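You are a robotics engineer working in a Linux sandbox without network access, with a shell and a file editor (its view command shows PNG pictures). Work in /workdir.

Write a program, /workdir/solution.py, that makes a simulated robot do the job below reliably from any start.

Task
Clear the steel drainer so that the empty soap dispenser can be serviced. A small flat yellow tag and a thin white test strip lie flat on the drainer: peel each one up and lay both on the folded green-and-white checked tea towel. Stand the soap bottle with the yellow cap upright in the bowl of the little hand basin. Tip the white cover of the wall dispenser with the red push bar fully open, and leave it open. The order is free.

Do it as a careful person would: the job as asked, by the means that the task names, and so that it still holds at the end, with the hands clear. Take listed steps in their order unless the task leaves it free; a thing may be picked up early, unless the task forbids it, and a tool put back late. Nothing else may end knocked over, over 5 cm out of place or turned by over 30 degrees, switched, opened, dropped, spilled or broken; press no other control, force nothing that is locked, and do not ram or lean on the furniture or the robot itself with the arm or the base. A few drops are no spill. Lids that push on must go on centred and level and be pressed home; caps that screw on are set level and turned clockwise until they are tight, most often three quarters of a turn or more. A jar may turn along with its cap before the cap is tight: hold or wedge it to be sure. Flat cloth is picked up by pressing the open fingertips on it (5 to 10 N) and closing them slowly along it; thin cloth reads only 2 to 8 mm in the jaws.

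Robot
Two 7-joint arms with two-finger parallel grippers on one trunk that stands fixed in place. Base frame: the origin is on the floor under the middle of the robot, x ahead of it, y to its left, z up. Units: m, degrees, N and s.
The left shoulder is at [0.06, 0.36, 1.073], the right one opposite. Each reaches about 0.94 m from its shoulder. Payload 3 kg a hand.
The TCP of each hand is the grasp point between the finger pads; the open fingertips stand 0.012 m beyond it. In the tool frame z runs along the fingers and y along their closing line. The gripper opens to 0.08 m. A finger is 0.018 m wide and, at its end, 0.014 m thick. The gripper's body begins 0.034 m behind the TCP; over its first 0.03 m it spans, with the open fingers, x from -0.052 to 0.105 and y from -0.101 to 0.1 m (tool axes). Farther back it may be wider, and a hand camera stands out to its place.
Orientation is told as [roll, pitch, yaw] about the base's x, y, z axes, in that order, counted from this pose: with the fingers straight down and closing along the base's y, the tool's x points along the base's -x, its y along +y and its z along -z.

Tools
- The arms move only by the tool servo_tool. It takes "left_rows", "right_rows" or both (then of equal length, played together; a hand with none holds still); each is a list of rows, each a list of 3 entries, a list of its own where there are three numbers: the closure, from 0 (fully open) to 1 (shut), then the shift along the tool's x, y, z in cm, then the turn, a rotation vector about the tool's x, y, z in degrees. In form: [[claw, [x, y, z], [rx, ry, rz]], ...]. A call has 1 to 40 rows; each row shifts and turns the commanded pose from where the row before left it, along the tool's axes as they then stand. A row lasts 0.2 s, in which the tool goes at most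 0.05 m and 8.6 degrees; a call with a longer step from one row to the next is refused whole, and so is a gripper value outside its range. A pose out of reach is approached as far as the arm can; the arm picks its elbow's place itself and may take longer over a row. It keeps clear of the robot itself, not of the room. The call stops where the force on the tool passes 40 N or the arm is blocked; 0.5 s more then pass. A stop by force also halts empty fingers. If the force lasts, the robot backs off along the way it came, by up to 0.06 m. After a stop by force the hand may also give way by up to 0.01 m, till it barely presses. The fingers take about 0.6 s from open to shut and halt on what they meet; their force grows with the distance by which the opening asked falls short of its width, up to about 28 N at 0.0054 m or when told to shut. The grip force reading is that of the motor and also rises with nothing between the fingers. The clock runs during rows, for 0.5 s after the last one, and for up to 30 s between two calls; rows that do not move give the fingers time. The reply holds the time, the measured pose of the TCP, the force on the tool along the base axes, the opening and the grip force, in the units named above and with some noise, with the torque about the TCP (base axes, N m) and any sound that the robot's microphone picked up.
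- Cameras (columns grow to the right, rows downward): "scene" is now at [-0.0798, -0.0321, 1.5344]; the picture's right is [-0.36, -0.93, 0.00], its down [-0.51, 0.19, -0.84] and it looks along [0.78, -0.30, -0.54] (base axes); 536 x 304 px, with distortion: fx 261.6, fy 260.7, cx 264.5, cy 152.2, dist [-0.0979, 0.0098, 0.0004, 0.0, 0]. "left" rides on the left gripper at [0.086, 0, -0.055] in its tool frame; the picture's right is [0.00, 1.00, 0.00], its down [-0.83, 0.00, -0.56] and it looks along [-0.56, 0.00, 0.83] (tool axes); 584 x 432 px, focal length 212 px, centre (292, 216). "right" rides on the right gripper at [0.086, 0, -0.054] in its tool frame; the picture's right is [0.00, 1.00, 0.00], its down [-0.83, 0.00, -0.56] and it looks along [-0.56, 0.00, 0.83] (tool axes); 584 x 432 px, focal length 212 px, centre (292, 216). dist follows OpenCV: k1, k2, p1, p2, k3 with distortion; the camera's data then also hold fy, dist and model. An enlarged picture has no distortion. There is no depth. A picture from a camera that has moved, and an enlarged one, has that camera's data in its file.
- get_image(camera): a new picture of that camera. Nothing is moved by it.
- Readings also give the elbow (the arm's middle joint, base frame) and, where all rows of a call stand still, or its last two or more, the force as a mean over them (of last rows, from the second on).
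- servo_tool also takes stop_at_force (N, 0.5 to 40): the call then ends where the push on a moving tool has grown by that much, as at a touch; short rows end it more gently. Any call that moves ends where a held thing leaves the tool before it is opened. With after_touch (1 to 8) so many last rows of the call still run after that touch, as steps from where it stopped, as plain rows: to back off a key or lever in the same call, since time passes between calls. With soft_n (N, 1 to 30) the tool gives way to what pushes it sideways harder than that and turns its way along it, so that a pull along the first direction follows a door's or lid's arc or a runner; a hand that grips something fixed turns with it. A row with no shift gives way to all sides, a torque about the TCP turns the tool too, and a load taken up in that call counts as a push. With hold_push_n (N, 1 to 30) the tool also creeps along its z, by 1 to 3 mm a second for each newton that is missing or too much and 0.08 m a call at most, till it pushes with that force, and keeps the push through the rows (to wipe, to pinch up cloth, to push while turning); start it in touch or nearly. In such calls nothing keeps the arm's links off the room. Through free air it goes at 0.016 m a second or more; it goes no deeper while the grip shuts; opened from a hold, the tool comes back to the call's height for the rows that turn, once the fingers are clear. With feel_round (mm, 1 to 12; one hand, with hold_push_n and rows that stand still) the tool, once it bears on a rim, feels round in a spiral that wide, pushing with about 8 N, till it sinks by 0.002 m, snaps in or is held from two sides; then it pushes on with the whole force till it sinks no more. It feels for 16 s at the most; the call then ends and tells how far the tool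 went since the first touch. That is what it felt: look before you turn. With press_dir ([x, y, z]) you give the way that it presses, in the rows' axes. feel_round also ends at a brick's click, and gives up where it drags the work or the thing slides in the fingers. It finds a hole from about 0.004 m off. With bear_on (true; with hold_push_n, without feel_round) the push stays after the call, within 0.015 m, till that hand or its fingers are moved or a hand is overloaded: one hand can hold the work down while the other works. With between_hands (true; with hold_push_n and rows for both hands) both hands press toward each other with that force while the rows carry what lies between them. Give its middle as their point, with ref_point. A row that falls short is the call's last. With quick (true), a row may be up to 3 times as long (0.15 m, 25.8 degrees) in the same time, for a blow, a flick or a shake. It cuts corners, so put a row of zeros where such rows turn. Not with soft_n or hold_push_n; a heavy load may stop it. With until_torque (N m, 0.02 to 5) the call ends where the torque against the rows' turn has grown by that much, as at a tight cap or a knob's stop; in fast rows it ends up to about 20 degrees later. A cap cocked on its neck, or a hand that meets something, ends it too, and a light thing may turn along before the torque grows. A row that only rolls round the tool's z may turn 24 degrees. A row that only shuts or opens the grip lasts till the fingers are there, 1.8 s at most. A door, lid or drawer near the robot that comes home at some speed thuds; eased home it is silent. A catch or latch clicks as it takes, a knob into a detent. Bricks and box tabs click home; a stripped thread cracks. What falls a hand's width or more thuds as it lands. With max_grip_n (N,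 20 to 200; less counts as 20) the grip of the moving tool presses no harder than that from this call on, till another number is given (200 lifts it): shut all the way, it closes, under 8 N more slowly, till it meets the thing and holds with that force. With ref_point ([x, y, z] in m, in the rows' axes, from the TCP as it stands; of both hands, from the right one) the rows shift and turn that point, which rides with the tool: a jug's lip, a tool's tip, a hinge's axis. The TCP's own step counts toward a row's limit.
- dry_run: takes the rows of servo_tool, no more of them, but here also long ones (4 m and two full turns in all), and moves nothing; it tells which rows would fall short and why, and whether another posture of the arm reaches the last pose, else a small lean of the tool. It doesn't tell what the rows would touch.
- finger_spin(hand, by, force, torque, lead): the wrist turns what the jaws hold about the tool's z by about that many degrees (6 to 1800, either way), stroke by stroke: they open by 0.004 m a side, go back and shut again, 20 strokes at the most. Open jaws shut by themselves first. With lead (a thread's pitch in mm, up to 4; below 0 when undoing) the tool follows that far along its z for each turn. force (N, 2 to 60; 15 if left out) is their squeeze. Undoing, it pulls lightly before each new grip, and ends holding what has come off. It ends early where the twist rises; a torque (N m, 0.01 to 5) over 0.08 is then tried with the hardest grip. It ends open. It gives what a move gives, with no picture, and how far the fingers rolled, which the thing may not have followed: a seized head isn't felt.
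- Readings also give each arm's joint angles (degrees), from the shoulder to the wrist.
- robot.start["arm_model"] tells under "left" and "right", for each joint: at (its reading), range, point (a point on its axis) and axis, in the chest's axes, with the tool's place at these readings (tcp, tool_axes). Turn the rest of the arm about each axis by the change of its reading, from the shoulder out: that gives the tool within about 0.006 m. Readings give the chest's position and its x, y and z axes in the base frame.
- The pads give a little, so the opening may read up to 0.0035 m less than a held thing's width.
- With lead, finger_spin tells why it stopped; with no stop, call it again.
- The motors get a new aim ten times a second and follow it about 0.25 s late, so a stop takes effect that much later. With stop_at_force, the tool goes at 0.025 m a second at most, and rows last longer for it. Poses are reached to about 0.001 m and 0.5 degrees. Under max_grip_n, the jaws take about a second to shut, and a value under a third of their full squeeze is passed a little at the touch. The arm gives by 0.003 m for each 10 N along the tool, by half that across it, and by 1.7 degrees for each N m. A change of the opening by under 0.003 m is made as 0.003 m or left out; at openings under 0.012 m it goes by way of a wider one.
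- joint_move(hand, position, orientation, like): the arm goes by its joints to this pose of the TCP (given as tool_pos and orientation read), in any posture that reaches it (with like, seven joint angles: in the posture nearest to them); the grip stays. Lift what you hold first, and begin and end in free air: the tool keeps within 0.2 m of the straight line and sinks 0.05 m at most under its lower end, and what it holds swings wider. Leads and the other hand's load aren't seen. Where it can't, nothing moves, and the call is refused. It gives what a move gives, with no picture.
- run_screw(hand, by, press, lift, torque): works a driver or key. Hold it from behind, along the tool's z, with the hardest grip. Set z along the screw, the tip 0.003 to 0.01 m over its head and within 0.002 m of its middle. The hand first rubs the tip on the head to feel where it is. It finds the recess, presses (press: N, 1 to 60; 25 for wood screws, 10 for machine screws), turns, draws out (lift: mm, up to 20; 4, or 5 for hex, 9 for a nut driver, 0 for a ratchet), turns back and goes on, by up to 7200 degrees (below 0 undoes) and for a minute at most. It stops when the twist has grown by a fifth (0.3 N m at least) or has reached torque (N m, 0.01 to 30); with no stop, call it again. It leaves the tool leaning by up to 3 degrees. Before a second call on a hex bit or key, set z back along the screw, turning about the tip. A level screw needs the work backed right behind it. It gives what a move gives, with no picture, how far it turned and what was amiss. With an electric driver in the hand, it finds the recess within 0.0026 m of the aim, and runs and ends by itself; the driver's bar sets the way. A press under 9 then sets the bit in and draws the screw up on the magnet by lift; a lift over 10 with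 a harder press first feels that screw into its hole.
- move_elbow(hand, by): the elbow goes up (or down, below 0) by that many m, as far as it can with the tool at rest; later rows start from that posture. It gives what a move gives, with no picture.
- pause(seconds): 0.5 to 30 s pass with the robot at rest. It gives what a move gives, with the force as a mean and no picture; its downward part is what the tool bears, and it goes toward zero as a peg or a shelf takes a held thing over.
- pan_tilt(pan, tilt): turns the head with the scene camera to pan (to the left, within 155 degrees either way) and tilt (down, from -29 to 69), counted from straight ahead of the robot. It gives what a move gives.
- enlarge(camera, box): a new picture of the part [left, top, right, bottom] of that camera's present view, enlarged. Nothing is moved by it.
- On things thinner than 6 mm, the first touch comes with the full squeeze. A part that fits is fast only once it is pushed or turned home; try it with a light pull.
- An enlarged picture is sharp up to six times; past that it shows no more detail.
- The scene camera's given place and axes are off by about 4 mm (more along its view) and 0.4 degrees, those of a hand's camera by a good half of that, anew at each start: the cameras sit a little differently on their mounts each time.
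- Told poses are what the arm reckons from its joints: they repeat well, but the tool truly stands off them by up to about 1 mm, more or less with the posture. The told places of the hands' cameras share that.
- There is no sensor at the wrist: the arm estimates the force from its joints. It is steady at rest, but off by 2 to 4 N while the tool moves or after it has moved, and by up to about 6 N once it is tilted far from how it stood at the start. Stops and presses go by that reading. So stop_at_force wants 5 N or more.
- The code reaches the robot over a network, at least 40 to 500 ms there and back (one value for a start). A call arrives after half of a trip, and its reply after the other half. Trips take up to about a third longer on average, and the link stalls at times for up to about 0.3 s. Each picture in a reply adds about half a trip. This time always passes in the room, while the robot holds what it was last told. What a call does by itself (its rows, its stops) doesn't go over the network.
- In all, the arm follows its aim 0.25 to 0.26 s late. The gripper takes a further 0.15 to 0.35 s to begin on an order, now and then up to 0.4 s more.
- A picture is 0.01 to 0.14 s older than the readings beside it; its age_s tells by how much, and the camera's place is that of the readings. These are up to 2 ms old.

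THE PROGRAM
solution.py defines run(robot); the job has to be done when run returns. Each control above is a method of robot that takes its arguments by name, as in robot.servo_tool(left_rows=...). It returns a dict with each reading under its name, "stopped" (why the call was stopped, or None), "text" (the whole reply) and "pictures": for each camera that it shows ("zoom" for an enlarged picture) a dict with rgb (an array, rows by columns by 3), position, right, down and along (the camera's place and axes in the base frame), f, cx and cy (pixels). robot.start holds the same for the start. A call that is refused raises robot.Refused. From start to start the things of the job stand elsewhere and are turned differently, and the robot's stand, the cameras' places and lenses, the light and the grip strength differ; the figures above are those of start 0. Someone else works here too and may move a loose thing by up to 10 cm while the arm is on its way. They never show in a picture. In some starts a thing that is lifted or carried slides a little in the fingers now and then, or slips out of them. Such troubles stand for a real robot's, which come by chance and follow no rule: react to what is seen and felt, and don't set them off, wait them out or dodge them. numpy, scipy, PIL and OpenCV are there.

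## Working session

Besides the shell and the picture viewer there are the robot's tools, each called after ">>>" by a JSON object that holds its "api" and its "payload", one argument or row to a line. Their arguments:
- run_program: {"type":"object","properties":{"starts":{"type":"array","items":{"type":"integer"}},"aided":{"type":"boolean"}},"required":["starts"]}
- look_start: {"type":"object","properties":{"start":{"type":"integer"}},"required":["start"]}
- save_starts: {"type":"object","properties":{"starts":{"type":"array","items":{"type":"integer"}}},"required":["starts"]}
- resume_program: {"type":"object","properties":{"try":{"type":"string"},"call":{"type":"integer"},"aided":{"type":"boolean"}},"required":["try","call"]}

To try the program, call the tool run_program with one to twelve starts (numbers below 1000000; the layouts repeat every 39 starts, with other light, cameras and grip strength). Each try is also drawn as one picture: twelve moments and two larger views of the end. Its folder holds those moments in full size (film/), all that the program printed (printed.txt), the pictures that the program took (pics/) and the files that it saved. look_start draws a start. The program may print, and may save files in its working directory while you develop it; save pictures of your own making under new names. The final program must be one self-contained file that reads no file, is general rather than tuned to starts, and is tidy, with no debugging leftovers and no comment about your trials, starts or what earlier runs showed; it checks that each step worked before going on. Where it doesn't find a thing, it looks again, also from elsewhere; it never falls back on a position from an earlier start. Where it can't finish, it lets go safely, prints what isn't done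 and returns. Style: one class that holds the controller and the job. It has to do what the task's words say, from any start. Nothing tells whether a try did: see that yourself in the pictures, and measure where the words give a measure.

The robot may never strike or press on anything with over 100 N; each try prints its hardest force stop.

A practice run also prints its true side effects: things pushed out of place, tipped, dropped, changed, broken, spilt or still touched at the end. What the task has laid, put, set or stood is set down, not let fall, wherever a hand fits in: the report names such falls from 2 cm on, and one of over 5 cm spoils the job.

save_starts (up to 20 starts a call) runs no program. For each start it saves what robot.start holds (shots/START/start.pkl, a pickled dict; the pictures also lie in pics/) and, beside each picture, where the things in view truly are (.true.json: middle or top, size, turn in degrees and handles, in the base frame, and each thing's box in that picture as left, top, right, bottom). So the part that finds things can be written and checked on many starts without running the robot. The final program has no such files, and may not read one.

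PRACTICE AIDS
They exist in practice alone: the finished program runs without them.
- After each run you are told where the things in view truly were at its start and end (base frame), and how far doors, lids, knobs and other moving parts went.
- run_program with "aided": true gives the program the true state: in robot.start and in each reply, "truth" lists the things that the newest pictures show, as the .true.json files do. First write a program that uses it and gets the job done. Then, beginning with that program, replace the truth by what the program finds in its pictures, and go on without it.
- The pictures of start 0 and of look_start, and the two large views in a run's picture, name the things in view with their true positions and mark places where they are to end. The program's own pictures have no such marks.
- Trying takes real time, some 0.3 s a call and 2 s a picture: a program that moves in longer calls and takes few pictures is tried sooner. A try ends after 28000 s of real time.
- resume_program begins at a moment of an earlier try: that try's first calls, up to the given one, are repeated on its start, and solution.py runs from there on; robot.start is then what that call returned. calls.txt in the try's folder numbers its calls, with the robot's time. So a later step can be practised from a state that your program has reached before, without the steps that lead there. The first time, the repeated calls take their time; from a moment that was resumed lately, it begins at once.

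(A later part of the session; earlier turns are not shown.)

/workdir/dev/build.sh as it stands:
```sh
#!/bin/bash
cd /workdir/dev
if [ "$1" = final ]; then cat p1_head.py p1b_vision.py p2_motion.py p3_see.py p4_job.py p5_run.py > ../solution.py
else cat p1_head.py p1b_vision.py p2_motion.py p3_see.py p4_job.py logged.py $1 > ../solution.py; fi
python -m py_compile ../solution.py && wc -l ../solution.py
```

>>> {"api": "run_program", "payload": {
  "starts": [31,2,7,12,16,19,22,25,28,33,36,38],
  "aided": true
}}

```text
start 31: the program ran to its end; ended at 325 s after 177 calls; force stops 0; side effects: none; picture: runs/038_start31/film.png
truly, at the start (base frame, m): plastic code tag middle [0.564, 0.067, 0.913], turned -127.0 degrees; folded tea towel middle [0.798, -0.019, 0.92], turned 71.0 degrees; sanitiser test stick middle [0.638, 0.066, 0.914], turned 36.0 degrees; hand soap refill middle [0.699, -0.277, 0.984], turned 109.0 degrees; hand basin top [0.552, -0.605, 0.78], turned -135.0 degrees; hand soap dispenser cover middle [0.686, -0.627, 1.306], turned to 0.0 degrees (shut 0.0, open 85.0)
truly, at the end (base frame, m): plastic code tag middle [0.812, -0.065, 0.93], turned -18.0 degrees; folded tea towel middle [0.798, -0.019, 0.92], turned 71.0 degrees; sanitiser test stick middle [0.789, -0.012, 0.931], turned 38.0 degrees; hand soap refill middle [0.532, -0.624, 0.852], turned 75.0 degrees; hand soap dispenser cover middle [0.659, -0.6, 1.448], turned to 85.0 degrees (shut 0.0, open 85.0); hand soap push bar middle [0.568, -0.509, 1.475], slid to -0.0 (shut 0.0, open 0.012)
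truly, parts that move: hand soap dispenser cover turns from 0 (shut) to 85 (open) degrees: 0 at the start, 0 to 85 on the way, 85 at the end; hand soap push bar slides from 0 (shut) to 12 (open) mm: -0 at the start, -0 to -0 on the way, -0 at the end; hand sanitiser push bar slides from 0 (shut) to 12 (open) mm: -0 at the start, -0 to -0 on the way, -0 at the end; hand sanitiser dispenser cover turns from 0 (shut) to 85 (open) degrees: 0 at the start, 0 to 0 on the way, 0 at the end; towel dispenser cover turns from 0 (shut) to 54 (open) degrees: 0 at the start, 0 to 0 on the way, 0 at the end
The job is done.
room err [-0.3  4. ] yaw 0.35 -> [ 0.8 -0.8]  -> [0.  0.3]  | ['slide tag']

start 2: the program ran to its end; ended at 315 s after 181 calls; force stops 0; side effects: none; picture: runs/038_start2/film.png
truly, at the start (base frame, m): plastic code tag middle [0.146, 0.683, 0.913], turned -124.0 degrees; folded tea towel middle [0.265, 1.067, 0.92], turned -92.0 degrees; sanitiser test stick middle [0.124, 0.783, 0.914], turned -136.0 degrees; hand soap refill middle [0.276, 0.754, 0.984], turned 32.0 degrees; hand basin top [0.675, 0.623, 0.78], turned -45.0 degrees; hand soap dispenser cover middle [0.698, 0.757, 1.306], turned to 0.0 degrees (shut 0.0, open 85.0); right door of the right wall cupboard middle [0.121, 0.902, 1.834], slid to 0.0 (shut 0.0, open 0.38)
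truly, at the end (base frame, m): plastic code tag middle [0.277, 1.029, 0.93], turned 178.0 degrees; folded tea towel middle [0.265, 1.067, 0.92], turned -92.0 degrees; sanitiser test stick middle [0.24, 1.07, 0.931], turned -123.0 degrees; hand soap refill middle [0.693, 0.604, 0.852], turned -4.0 degrees; hand soap dispenser cover middle [0.67, 0.73, 1.448], turned to 85.0 degrees (shut 0.0, open 85.0)
truly, parts that move: hand soap dispenser cover turns from 0 (shut) to 85 (open) degrees: 0 at the start, 0 to 85 on the way, 85 at the end; right door of the right wall cupboard slides from 0 (shut) to 380 (open) mm: 0 at the start, 0 to 0 on the way, 0 at the end; hand sanitiser dispenser cover turns from 0 (shut) to 85 (open) degrees: 0 at the start, 0 to 0 on the way, 0 at the end; hand sanitiser push bar slides from 0 (shut) to 12 (open) mm: -0 at the start, -0 to -0 on the way, -0 at the end; hand soap push bar slides from 0 (shut) to 12 (open) mm: -0 at the start, -0 to -0 on the way, -0 at the end
The job is done.
room err [-5.7  6.5] yaw 0.49 -> [0.7 1.7]  -> [0.4 1.8]  | []

start 7: the program ran to its end; ended at 321 s after 192 calls; force stops 0; side effects: none; picture: runs/038_start7/film.png
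truly, at the start (base frame, m): plastic code tag middle [0.604, 0.078, 0.913], turned 51.0 degrees; folded tea towel middle [0.748, 0.235, 0.92], turned -62.0 degrees; sanitiser test stick middle [0.366, 0.135, 0.914], turned 179.0 degrees; hand soap refill middle [0.516, 0.27, 0.984], turned 149.0 degrees; hand basin top [0.768, -0.287, 0.78], turned -90.0 degrees; hand soap dispenser cover middle [0.879, -0.208, 1.306], turned to 0.0 degrees (shut 0.0, open 85.0)
truly, at the end (base frame, m): plastic code tag middle [0.745, 0.265, 0.93], turned 42.0 degrees; folded tea towel middle [0.748, 0.235, 0.92], turned -62.0 degrees; sanitiser test stick middle [0.748, 0.211, 0.931], turned 175.0 degrees; hand soap refill middle [0.765, -0.313, 0.852], turned 109.0 degrees; hand soap dispenser cover middle [0.84, -0.208, 1.448], turned to 85.0 degrees (shut 0.0, open 85.0); hand soap push bar middle [0.712, -0.208, 1.475], slid to -0.0 (shut 0.0, open 0.012)
truly, parts that move: hand soap dispenser cover turns from 0 (shut) to 85 (open) degrees: 0 at the start, 0 to 85 on the way, 85 at the end; right door of the right wall cupboard slides from 0 (shut) to 380 (open) mm: 0 at the start, 0 to 0 on the way, 0 at the end; hand soap push bar slides from 0 (shut) to 12 (open) mm: -0 at the start, -0 to -0 on the way, -0 at the end; hand sanitiser push bar slides from 0 (shut) to 12 (open) mm: -0 at the start, -0 to -0 on the way, -0 at the end; hand sanitiser dispenser cover turns from 0 (shut) to 85 (open) degrees: 0 at the start, 0 to 0 on the way, 0 at the end
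Trouble: the bottle is not in the fingers.
The job is done.
room err [-2.3 -2.7] yaw -0.21 -> [-0.1 -0.5]  -> [ 0.2 -0.2]  | []

start 12: the program ran to its end; ended at 228 s after 165 calls; force stops 0; side effects: none; picture: runs/038_start12/film.png
truly, at the start (base frame, m): plastic code tag middle [0.66, 0.079, 0.913], turned -9.0 degrees; folded tea towel middle [0.514, 0.538, 0.92], turned -33.0 degrees; sanitiser test stick middle [0.447, 0.277, 0.914], turned 109.0 degrees; hand soap refill middle [0.592, 0.203, 0.984], turned 29.0 degrees; hand soap dispenser cover middle [0.929, -0.158, 1.306], turned to 0.0 degrees (shut 0.0, open 85.0)
truly, at the end (base frame, m): plastic code tag middle [0.55, 0.545, 0.93], turned -19.0 degrees; folded tea towel middle [0.514, 0.538, 0.92], turned -33.0 degrees; sanitiser test stick middle [0.499, 0.512, 0.931], turned 116.0 degrees; hand soap refill middle [0.816, -0.263, 0.852], turned -7.0 degrees; hand soap dispenser cover middle [0.89, -0.158, 1.448], turned to 85.0 degrees (shut 0.0, open 85.0); hand soap push bar middle [0.762, -0.158, 1.475], slid to -0.0 (shut 0.0, open 0.012)
truly, parts that move: hand soap dispenser cover turns from 0 (shut) to 85 (open) degrees: 0 at the start, 0 to 85 on the way, 85 at the end; hand soap push bar slides from 0 (shut) to 12 (open) mm: -0 at the start, -0 to -0 on the way, -0 at the end; hand sanitiser dispenser cover turns from 0 (shut) to 85 (open) degrees: 0 at the start, 0 to 0 on the way, 0 at the end; hand sanitiser push bar slides from 0 (shut) to 12 (open) mm: -0 at the start, -0 to -0 on the way, -0 at the end; towel dispenser cover turns from 0 (shut) to 54 (open) degrees: 0 at the start, 0 to 0 on the way, 0 at the end; right door of the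 right wall cupboard slides from 0 (shut) to 380 (open) mm: 0 at the start, 0 to 0 on the way, 0 at the end
The job is done.
room err [3.2 3.9] yaw 0.12 -> [ 1.2 -1.3]  -> [ 0.5 -1.8]  | []

start 16: the program ran to its end; ended at 346 s after 240 calls; force stops 0; side effects: none; picture: runs/038_start16/film.png
truly, at the start (base frame, m): plastic code tag middle [0.338, -0.089, 0.913], turned 145.0 degrees; folded tea towel middle [0.768, -0.093, 0.92], turned -157.0 degrees; sanitiser test stick middle [0.52, 0.143, 0.914], turned -137.0 degrees; hand soap refill middle [0.562, -0.032, 0.984], turned -94.0 degrees; hand basin top [0.411, -0.605, 0.78], turned -135.0 degrees; hand soap dispenser cover middle [0.545, -0.627, 1.306], turned to 0.0 degrees (shut 0.0, open 85.0)
truly, at the end (base frame, m): plastic code tag middle [0.792, -0.099, 0.93], turned 174.0 degrees; folded tea towel middle [0.768, -0.093, 0.92], turned -157.0 degrees; sanitiser test stick middle [0.745, -0.094, 0.931], turned -96.0 degrees; hand soap refill middle [0.39, -0.621, 0.852], turned -128.0 degrees; hand soap dispenser cover middle [0.518, -0.6, 1.448], turned to 85.0 degrees (shut 0.0, open 85.0); hand soap push bar middle [0.427, -0.509, 1.475], slid to -0.0 (shut 0.0, open 0.012)
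truly, parts that move: hand soap dispenser cover turns from 0 (shut) to 85 (open) degrees: 0 at the start, 0 to 85 on the way, 85 at the end; hand soap push bar slides from 0 (shut) to 12 (open) mm: -0 at the start, -0 to -0 on the way, -0 at the end; hand sanitiser dispenser cover turns from 0 (shut) to 85 (open) degrees: 0 at the start, 0 to 0 on the way, 0 at the end; hand sanitiser push bar slides from 0 (shut) to 12 (open) mm: -0 at the start, -0 to -0 on the way, -0 at the end; right door of the right wall cupboard slides from 0 (shut) to 380 (open) mm: 0 at the start, 0 to 0 on the way, 0 at the end
Trouble: the tag is not in the fingers.
Trouble: the tag is not in the fingers.
The job is done.
room err [-2.3  4.6] yaw 0.10 -> [ 0.2 -0.6]  -> [0.3 0.2]  | []

start 19: the program ran to its end; ended at 297 s after 191 calls; force stops 0; side effects: none; picture: runs/038_start19/film.png
truly, at the start (base frame, m): plastic code tag middle [0.399, -0.055, 0.913], turned 133.0 degrees; folded tea towel middle [0.689, -0.272, 0.92], turned -103.0 degrees; sanitiser test stick middle [0.553, 0.191, 0.914], turned -161.0 degrees; hand soap refill middle [0.51, 0.004, 0.984], turned -120.0 degrees; hand basin top [0.411, -0.605, 0.78], turned -135.0 degrees; hand soap dispenser cover middle [0.545, -0.627, 1.306], turned to 0.0 degrees (shut 0.0, open 85.0)
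truly, at the end (base frame, m): plastic code tag middle [0.674, -0.235, 0.93], turned 152.0 degrees; folded tea towel middle [0.689, -0.272, 0.92], turned -103.0 degrees; sanitiser test stick middle [0.678, -0.291, 0.931], turned -164.0 degrees; hand soap refill middle [0.39, -0.621, 0.852], turned -155.0 degrees; hand soap dispenser cover middle [0.518, -0.6, 1.448], turned to 85.0 degrees (shut 0.0, open 85.0); hand soap push bar middle [0.427, -0.509, 1.474], slid to -0.0 (shut 0.0, open 0.012)
truly, parts that move: hand soap dispenser cover turns from 0 (shut) to 85 (open) degrees: 0 at the start, 0 to 85 on the way, 85 at the end; hand soap push bar slides from 0 (shut) to 12 (open) mm: -0 at the start, -0 to -0 on the way, -0 at the end; hand sanitiser dispenser cover turns from 0 (shut) to 85 (open) degrees: 0 at the start, 0 to 0 on the way, 0 at the end; hand sanitiser push bar slides from 0 (shut) to 12 (open) mm: -0 at the start, -0 to -0 on the way, -0 at the end; right door of the right wall cupboard slides from 0 (shut) to 380 (open) mm: 0 at the start, 0 to 0 on the way, 0 at the end
Trouble: the bottle is not in the fingers.
The job is done.
room err [-1.7 -0.1] yaw -0.06 -> [0.6 0.3]  -> [0.8 0.6]  | []

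start 22: the program ran to its end; ended at 263 s after 170 calls; force stops 0; side effects: none; picture: runs/038_start22/film.png
truly, at the start (base frame, m): plastic code tag middle [0.316, 0.185, 0.913], turned -142.0 degrees; folded tea towel middle [0.763, 0.487, 0.92], turned 108.0 degrees; sanitiser test stick middle [0.335, 0.304, 0.914], turned -38.0 degrees; hand soap refill middle [0.48, 0.159, 0.984], turned -68.0 degrees; hand soap dispenser cover middle [0.879, -0.108, 1.306], turned to 0.0 degrees (shut 0.0, open 85.0)
truly, at the end (base frame, m): plastic code tag middle [0.811, 0.484, 0.93], turned -73.0 degrees; folded tea towel middle [0.763, 0.487, 0.92], turned 108.0 degrees; sanitiser test stick middle [0.753, 0.486, 0.931], turned -102.0 degrees; hand soap refill middle [0.765, -0.215, 0.852], turned -103.0 degrees; hand soap dispenser cover middle [0.84, -0.108, 1.448], turned to 85.0 degrees (shut 0.0, open 85.0); hand soap push bar middle [0.712, -0.108, 1.474], slid to -0.0 (shut 0.0, open 0.012); hand sanitiser dispenser cover middle [0.879, -0.286, 1.306], turned to 0.0 degrees (shut 0.0, open 85.0); hand sanitiser push bar middle [0.841, -0.286, 1.18], slid to -0.0 (shut 0.0, open 0.012)
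truly, parts that move: hand soap dispenser cover turns from 0 (shut) to 85 (open) degrees: 0 at the start, 0 to 85 on the way, 85 at the end; hand soap push bar slides from 0 (shut) to 12 (open) mm: -0 at the start, -0 to -0 on the way, -0 at the end; hand sanitiser push bar slides from 0 (shut) to 12 (open) mm: -0 at the start, -0 to -0 on the way, -0 at the end; hand sanitiser dispenser cover turns from 0 (shut) to 85 (open) degrees: 0 at the start, 0 to 0 on the way, 0 at the end; sink tap spout turns from 0 (shut) to 88 (open) degrees: 0 at the start, 0 to 0 on the way, 0 at the end; sink tap lever turns from 0 (shut) to 30 (open) degrees: -0 at the start, -0 to -0 on the way, -0 at the end; upper linen drawer slides from 0 (shut) to 336 (open) mm: 0 at the start, 0 to 0 on the way, 0 at the end
The job is done.
room err [-0.3  5.8] yaw 0.21 -> [-0.5  0.3]  -> [0.2 0.6]  | []

start 25: the program ran to its end; ended at 345 s after 221 calls; force stops 0; side effects: none; picture: runs/038_start25/film.png
truly, at the start (base frame, m): plastic code tag middle [0.547, -0.19, 0.913], turned -45.0 degrees; folded tea towel middle [0.701, 0.194, 0.92], turned -155.0 degrees; sanitiser test stick middle [0.399, -0.192, 0.914], turned 164.0 degrees; hand soap refill middle [0.501, -0.04, 0.984], turned 163.0 degrees; hand soap dispenser cover middle [0.879, -0.408, 1.306], turned to 0.0 degrees (shut 0.0, open 85.0)
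truly, at the end (base frame, m): plastic code tag middle [0.702, 0.237, 0.93], turned 7.0 degrees; folded tea towel middle [0.701, 0.194, 0.92], turned -155.0 degrees; sanitiser test stick middle [0.707, 0.181, 0.931], turned 174.0 degrees; hand soap refill middle [0.764, -0.512, 0.852], turned 130.0 degrees; hand soap dispenser cover middle [0.84, -0.408, 1.448], turned to 85.0 degrees (shut 0.0, open 85.0); hand soap push bar middle [0.712, -0.408, 1.475], slid to -0.0 (shut 0.0, open 0.012); hand sanitiser dispenser cover middle [0.879, -0.586, 1.306], turned to 0.0 degrees (shut 0.0, open 85.0); hand sanitiser push bar middle [0.841, -0.586, 1.18], slid to -0.0 (shut 0.0, open 0.012)
truly, parts that move: hand soap dispenser cover turns from 0 (shut) to 85 (open) degrees: 0 at the start, 0 to 85 on the way, 85 at the end; hand sanitiser dispenser cover turns from 0 (shut) to 85 (open) degrees: 0 at the start, 0 to 0 on the way, 0 at the end; hand sanitiser push bar slides from 0 (shut) to 12 (open) mm: -0 at the start, -0 to -0 on the way, -0 at the end; hand soap push bar slides from 0 (shut) to 12 (open) mm: -0 at the start, -0 to -0 on the way, -0 at the end; sink tap spout turns from 0 (shut) to 88 (open) degrees: 0 at the start, 0 to 0 on the way, 0 at the end; sink tap lever turns from 0 (shut) to 30 (open) degrees: -0 at the start, -0 to -0 on the way, -0 at the end
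Trouble: the tag is not in the fingers.
The job is done.
room err [ 2.  -5.3] yaw -0.29 -> [ 0.  -0.7]  -> [ 0.  -3.2]  | ['slide tag']

start 28: the program ran to its end; ended at 301 s after 176 calls; force stops 0; side effects: none; picture: runs/038_start28/film.png
truly, at the start (base frame, m): plastic code tag middle [0.449, 0.284, 0.913], turned 44.0 degrees; folded tea towel middle [0.618, 0.673, 0.92], turned -145.0 degrees; sanitiser test stick middle [0.335, 0.43, 0.914], turned 109.0 degrees; hand soap refill middle [0.455, 0.428, 0.984], turned 79.0 degrees; hand soap dispenser cover middle [0.879, -0.008, 1.306], turned to 0.0 degrees (shut 0.0, open 85.0); hand sanitiser push bar middle [0.841, -0.186, 1.18], slid to -0.0 (shut 0.0, open 0.012); hand sanitiser dispenser cover middle [0.879, -0.186, 1.306], turned to 0.0 degrees (shut 0.0, open 85.0); upper linen drawer middle [0.623, -0.69, 1.074], slid to 0.0 (shut 0.0, open 0.336)
truly, at the end (base frame, m): plastic code tag middle [0.656, 0.658, 0.93], turned 34.0 degrees; folded tea towel middle [0.618, 0.673, 0.92], turned -145.0 degrees; sanitiser test stick middle [0.596, 0.667, 0.931], turned 96.0 degrees; hand soap refill middle [0.77, -0.114, 0.852], turned 9.0 degrees; hand soap dispenser cover middle [0.84, -0.008, 1.448], turned to 85.0 degrees (shut 0.0, open 85.0); upper linen drawer middle [0.623, -0.69, 1.074], slid to 0.0 (shut 0.0, open 0.336)
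truly, parts that move: hand soap dispenser cover turns from 0 (shut) to 85 (open) degrees: 0 at the start, 0 to 85 on the way, 85 at the end; hand sanitiser push bar slides from 0 (shut) to 12 (open) mm: -0 at the start, -0 to -0 on the way, -0 at the end; hand sanitiser dispenser cover turns from 0 (shut) to 85 (open) degrees: 0 at the start, 0 to 0 on the way, 0 at the end; upper linen drawer slides from 0 (shut) to 336 (open) mm: 0 at the start, 0 to 0 on the way, 0 at the end; hand soap push bar slides from 0 (shut) to 12 (open) mm: -0 at the start, -0 to -0 on the way, -0 at the end; right door of the right wall cupboard slides from 0 (shut) to 380 (open) mm: 0 at the start, 0 to 0 on the way, 0 at the end; towel dispenser cover turns from 0 (shut) to 54 (open) degrees: 0 at the start, 0 to 0 on the way, 0 at the end
The job is done.
room err [4.4 3.2] yaw 0.46 -> [-0.9 -0.1]  -> [-0.1  0.8]  | []

start 33: the program ran to its end; ended at 265 s after 167 calls; force stops 0; side effects: none; picture: runs/038_start33/film.png
truly, at the start (base frame, m): plastic code tag middle [0.559, 0.017, 0.913], turned 69.0 degrees; folded tea towel middle [0.677, 0.204, 0.92], turned -64.0 degrees; sanitiser test stick middle [0.363, -0.069, 0.914], turned 66.0 degrees; hand soap refill middle [0.671, -0.347, 0.984], turned -90.0 degrees; hand basin top [0.411, -0.605, 0.78], turned -135.0 degrees; hand soap dispenser cover middle [0.545, -0.627, 1.306], turned to 0.0 degrees (shut 0.0, open 85.0)
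truly, at the end (base frame, m): plastic code tag middle [0.699, 0.177, 0.93], turned 38.0 degrees; folded tea towel middle [0.677, 0.204, 0.92], turned -64.0 degrees; sanitiser test stick middle [0.661, 0.222, 0.931], turned 53.0 degrees; hand soap refill middle [0.392, -0.621, 0.852], turned -124.0 degrees; hand soap dispenser cover middle [0.518, -0.6, 1.448], turned to 85.0 degrees (shut 0.0, open 85.0); hand soap push bar middle [0.427, -0.509, 1.474], slid to -0.0 (shut 0.0, open 0.012)
truly, parts that move: hand soap dispenser cover turns from 0 (shut) to 85 (open) degrees: 0 at the start, 0 to 85 on the way, 85 at the end; hand soap push bar slides from 0 (shut) to 12 (open) mm: -0 at the start, -0 to -0 on the way, -0 at the end; hand sanitiser dispenser cover turns from 0 (shut) to 85 (open) degrees: 0 at the start, 0 to 0 on the way, 0 at the end; hand sanitiser push bar slides from 0 (shut) to 12 (open) mm: -0 at the start, -0 to -0 on the way, -0 at the end; valve plunger slides from 0 (shut) to 5 (open) mm: -0 at the start, -0 to -0 on the way, -0 at the end
The job is done.
room err [5.3 5.3] yaw 0.48 -> [0.5 0.2]  -> [0.4 1.1]  | []

start 36: the program ran to its end; ended at 272 s after 173 calls; force stops 0; side effects: none; picture: runs/038_start36/film.png
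truly, at the start (base frame, m): plastic code tag middle [0.6, 0.313, 0.913], turned -21.0 degrees; folded tea towel middle [0.662, 0.48, 0.92], turned -50.0 degrees; sanitiser test stick middle [0.389, 0.479, 0.914], turned -77.0 degrees; hand soap refill middle [0.591, 0.216, 0.984], turned 123.0 degrees; hand basin top [0.768, -0.087, 0.78], turned -90.0 degrees; hand soap dispenser cover middle [0.879, -0.008, 1.306], turned to 0.0 degrees (shut 0.0, open 85.0)
truly, at the end (base frame, m): plastic code tag middle [0.617, 0.469, 0.93], turned -51.0 degrees; folded tea towel middle [0.662, 0.48, 0.92], turned -50.0 degrees; sanitiser test stick middle [0.672, 0.489, 0.931], turned -82.0 degrees; hand soap refill middle [0.765, -0.113, 0.852], turned 89.0 degrees; hand soap dispenser cover middle [0.84, -0.008, 1.448], turned to 85.0 degrees (shut 0.0, open 85.0); upper linen drawer middle [0.623, -0.69, 1.074], slid to 0.0 (shut 0.0, open 0.336)
truly, parts that move: hand soap dispenser cover turns from 0 (shut) to 85 (open) degrees: 0 at the start, 0 to 85 on the way, 85 at the end; hand sanitiser dispenser cover turns from 0 (shut) to 85 (open) degrees: 0 at the start, 0 to 0 on the way, 0 at the end; upper linen drawer slides from 0 (shut) to 336 (open) mm: 0 at the start, 0 to 0 on the way, 0 at the end; hand soap push bar slides from 0 (shut) to 12 (open) mm: -0 at the start, -0 to -0 on the way, -0 at the end; hand sanitiser push bar slides from 0 (shut) to 12 (open) mm: -0 at the start, -0 to -0 on the way, -0 at the end; right door of the right wall cupboard slides from 0 (shut) to 380 (open) mm: 0 at the start, 0 to 0 on the way, 0 at the end
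The job is done.
room err [ 7.  -1.5] yaw -0.32 -> [-0.7 -1.2]  -> [-0.5 -0.1]  | []

start 38: the program ran to its end; ended at 325 s after 211 calls; force stops 0; side effects: none; picture: runs/038_start38/film.png
truly, at the start (base frame, m): plastic code tag middle [0.51, -0.34, 0.913], turned -82.0 degrees; folded tea towel middle [0.831, -0.148, 0.92], turned 16.0 degrees; sanitiser test stick middle [0.345, -0.115, 0.914], turned -128.0 degrees; hand soap refill middle [0.401, -0.269, 0.984], turned 159.0 degrees; hand basin top [0.34, -0.746, 0.78], turned -135.0 degrees; hand soap dispenser cover middle [0.474, -0.768, 1.306], turned to 0.0 degrees (shut 0.0, open 85.0)
truly, at the end (base frame, m): plastic code tag middle [0.842, -0.12, 0.93], turned -2.0 degrees; folded tea towel middle [0.831, -0.148, 0.92], turned 16.0 degrees; sanitiser test stick middle [0.812, -0.165, 0.931], turned -45.0 degrees; hand soap refill middle [0.319, -0.759, 0.852], turned -166.0 degrees; hand soap dispenser cover middle [0.447, -0.741, 1.448], turned to 85.0 degrees (shut 0.0, open 85.0); hand soap push bar middle [0.356, -0.65, 1.475], slid to -0.0 (shut 0.0, open 0.012)
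truly, parts that move: hand soap dispenser cover turns from 0 (shut) to 85 (open) degrees: 0 at the start, 0 to 85 on the way, 85 at the end; hand soap push bar slides from 0 (shut) to 12 (open) mm: -0 at the start, -0 to -0 on the way, -0 at the end; hand sanitiser dispenser cover turns from 0 (shut) to 85 (open) degrees: 0 at the start, 0 to 0 on the way, 0 at the end; hand sanitiser push bar slides from 0 (shut) to 12 (open) mm: -0 at the start, -0 to -0 on the way, -0 at the end; valve plunger slides from 0 (shut) to 5 (open) mm: -0 at the start, -0 to -0 on the way, -0 at the end; right door of the right wall cupboard slides from 0 (shut) to 380 (open) mm: 0 at the start, 0 to 0 on the way, 0 at the end
Trouble: the tag is not in the fingers.
The job is done.
room err [-2.4 -6.8] yaw -0.27 -> [0.7 1. ]  -> [-0.2 -1.6]  | ['false tag 0.73 #7']
```

```bash
cd /workdir; grep -n "see #[5-9] \|see #1[0-6] \|SURVEY" runs/038_start38/log.txt | cut -c1-330 | head -20; for s in 31 25; do echo == $s; grep -A13 "FLAG slide" runs/038_start$s/log.txt | grep -v joint | cut -c1-200; done; cd dev; python show.py 038_start38#7 2>&1 | tail -2; cat show.py | head -30
```

```text
21:    see #5 zoom bottle 0.97 [-0.468  0.3    0.912] 1 err [-3  2  0] 0 all [0.97, 0.31, 0.28]
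22:    see #6 zoom tag 0.76 [-0.321  0.334  0.912] 86 err [17  8  0] -57 all [0.76, 0.32, 0.32]
23:    see #7 zoom tag 0.73 [-0.538  0.274  0.912] 22 err [-200  -52    0] 59 all [0.73, 0.19, 0.1]
25:    see #8 zoom strip 0.83 [-0.62   0.367  0.912] 276 err [-6  0  0] -1 all [0.83, 0.44, 0.4]
26:    see #9 zoom strip NONE all [0.63, 0.56, 0.56]
27:    see #10 zoom strip NONE all [0.62, 0.56, 0.54]
28:    see #11 zoom strip NONE all [0.59, 0.57, 0.57]
29:SURVEY {'towel': ([-0.239, 0.687, 0.912], 60, 'err [3 2 1] -1'), 'bottle': ([-0.468, 0.3, 0.912], 1, 'err [-3  2  0] 0'), 'tag': ([-0.321, 0.334, 0.912], 86, 'err [17  8  0] -57'), 'strip': ([-0.62, 0.367, 0.912], 276, 'err [-6  0  0] -1')} 0.0 set() real 48
38:    see #12 right bottle 0.99 [-0.462  0.298  0.912] 0 err [3 0 0] 0 all [0.99, 0.56, 0.46]
40:    see #13 right bottle 0.97 [-0.461  0.298  0.912] 1 err [ 5 -1  0] 0 all [0.97, 0.41]
52:    see #14 right bottle 0.97 [-0.174 -0.103  0.78 ] 36 err [1 1 0] 0 all [0.97]
58:    see #15 zoom towel 0.93 [-0.239  0.687  0.912] 60 err [3 2 1] -1 all [0.93, 0.75, 0.74]
59:    see #16 zoom bottle 0.97 [-0.173 -0.105  0.78 ] 36 err [2 0 0] 0 all [0.97, 0.31, 0.31]
62:SURVEY {'towel': ([-0.239, 0.687, 0.912], 60, 'err [3 2 1] -1'), 'tag': ([-0.342, 0.327, 0.912], 142, 'err [-3  1  0] -1'), 'strip': ([-0.619, 0.367, 0.912], 275, 'err [-5  0  0] -2'), 'bottle': ([-0.173, -0.105, 0.78], 36, 'err [2 0 0] 0')} 0.0 {'bottle'} real 18
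100:SURVEY {'towel': ([-0.24, 0.689, 0.912], 60, 'err [2 4 1] -1'), 'tag': ([-0.342, 0.327, 0.912], 142, 'err [-3  1  0] -1'), 'bottle': ([-0.173, -0.105, 0.78], 36, 'err [2 0 0] 0'), 'strip': ([-0.25, 0.664, 0.929], 359, 'err [0 0 0] -1')} 0.0 {'strip', 'bottle', 'towel'} real 18
132:SURVEY {'towel': ([-0.24, 0.688, 0.912], 59, 'err [2 3 1] -2'), 'bottle': ([-0.173, -0.105, 0.78], 36, 'err [2 0 0] 0'), 'strip': ([-0.25, 0.664, 0.929], 359, 'err [0 0 0] -1'), 'tag': ([-0.298, 0.532, 0.912], 4, 'err [-1  1  0] -1')} 0.0 {'strip', 'bottle', 'towel', 'tag'} real 24
173:SURVEY {'towel': ([-0.24, 0.689, 0.912], 60, 'err [2 4 1] -1'), 'bottle': ([-0.173, -0.105, 0.78], 36, 'err [2 0 0] 0'), 'strip': ([-0.25, 0.664, 0.929], 359, 'err [0 1 0] -1'), 'tag': ([-0.263, 0.717, 0.929], 402, 'err [-2  0  0] -1')} 0.0 {'strip', 'bottle', 'towel', 'tag'} real 17
210:SURVEY {'towel': ([-0.238, 0.689, 0.912], 60, 'err [3 1 1] -1'), 'bottle': ([-0.173, -0.105, 0.78], 36, 'err [ 1 -3  0] 0'), 'strip': ([-0.247, 0.664, 0.929], 359, 'err [ 2 -2  0] -1'), 'tag': ([-0.26, 0.716, 0.929], 402, 'err [ 0 -3  0] -1')} 84.5 {'strip', 'bottle', 'towel', 'tag'} real 20
== 31
FLAG slide tag
PLAN left cost 0.56 room 0.036 play 54 0.2s
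  t176.8 servo l [-0.6348  0.4075  1.0259] q [30, 8, 0, 115, 0, 57, -6] F [1.8 1.2 0.6] g 0.0 17.0 clr 0.136
    see #23 left tag 0.99 [-0.636  0.407  0.912] 98 err [-2 -1  0] 0 all [0.99]
  t179.1 servo l [-0.6358  0.4072  0.9708] q [30, 12, 0, 118, 0, 50, -6] F [-0.6  1.9  0.9] g 0.0 16.8 clr 0.082
    see #24 left tag 0.99 [-0.635  0.408  0.912] 98 err [0 0 0] 0 all [0.99, 0.45, 0.43]
  t181.4 servo l [-0.6344  0.4078  0.9478] q [30, 14, 0, 119, 0, 47, -6] F [0.2 0.1 0.6] g 0.0 16.4 clr 0.061
  t183.6 servo l [-0.6346  0.4083  0.9315] q [30, 16, 1, 120, 0, 44, -6] F [0.  0.8 1.2] g 0.0 15.9 clr 0.044
  t185.6 servo l [-0.6341  0.4082  0.9268] q [30, 16, 1, 120, 0, 44, -6] F [-1.1  0.9  0.6] g 0.0 16.3 clr 0.040 stopped in row 5 (left hand): the force on the tool changed ..
TOUCH 0.0007999999999999119
  t188.4 servo l [-0.5995  0.4079  0.9266] q [30, 21, 1, 112, 0, 47, -5] F [-1.2  1.1  6.5] g 0.0 16.7 clr 0.037
  t190.3 servo l [-0.5998  0.4068  1.0243] q [30, 14, 2, 107, 0, 59, -6] F [-1.4  1.   0.3] g 0.0 16.4 clr 0.135
== 25
FLAG slide tag
PLAN right cost 1.98 room 0.046 play 25 0.2s
  t214.8 servo r [-0.2693  0.5009  1.0257] q [27, 45, 16, 59, -12, 77, -38] F [ 1.5  2.6 -0.3] g 0.0 28.2 clr 0.146
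    see #30 right tag 0.85 [-0.279  0.504  0.912] 164 err [0 5 0] 5 all [0.85, 0.45, 0.41]
  t216.4 servo r [-0.2797  0.5036  0.9711] q [27, 45, 16, 68, -12, 69, -31] F [-0.1  3.1  1.3] g 0.0 27.6 clr 0.091
    see #31 right tag 0.98 [-0.347  0.474  0.912] 154 err [0 1 0] -0 all [0.98, 0.42, 0.4]
  t217.8 servo r [-0.2689  0.5004  1.0259] q [27, 45, 16, 59, -12, 77, -38] F [ 0.6  3.4 -0.5] g 0.0 28.2 clr 0.146
    see #32 right tag 0.98 [-0.347  0.474  0.912] 154 err [0 1 0] -0 all [0.98, 0.42]
import sys
from data import *
ims=[];labs=[]
for a in sys.argv[1:]:
    run,ids=a.split('#'); D=list(records('../runs/'+run))
    for i in ids.split(','):
        d=D[int(i)]; ims.append(cv2.resize(d['pic']['rgb'],(584,432))); labs.append(d['id'])
sheet(ims,labs,'/workdir/view/d.png',3 if len(ims)>4 else 2,0.8 if len(ims)>4 else 1)
```

```bash
cd /workdir/dev; ./build.sh final; cp ../solution.py final_v2.txt; diff final_v1.txt ../solution.py; python -m pyflakes ../solution.py 2>/dev/null
```

```text
1342 ../solution.py
1126a1127,1130
>     def hemmed_in(self, name):
>         """Whether a flat thing is known to have no room for the fingers beside it."""
>         return name in self.cramped or (name in self.things and not self.pinches(name, self.things[name]))
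> 
1173c1177
<         if name in self.cramped or not self.pinches(name, self.things[name]):
---
>         if self.hemmed_in(name):
1228c1232
<         self.servo(hand, [(np.append(drawn[0][:2], p[2]), R)], 0.004, hold_push_n=6)
---
>         self.servo(hand, [(np.append(drawn[0][:2], p[2]), R)], 0.004, hold_push_n=6, stop_at_force=15)
1324a1329,1330
>                 if tuple(due[:2]) == FLAT and self.hemmed_in("tag") and not self.hemmed_in("strip"):
>                     due.remove("tag")       # it may be the strip that is in the way
```

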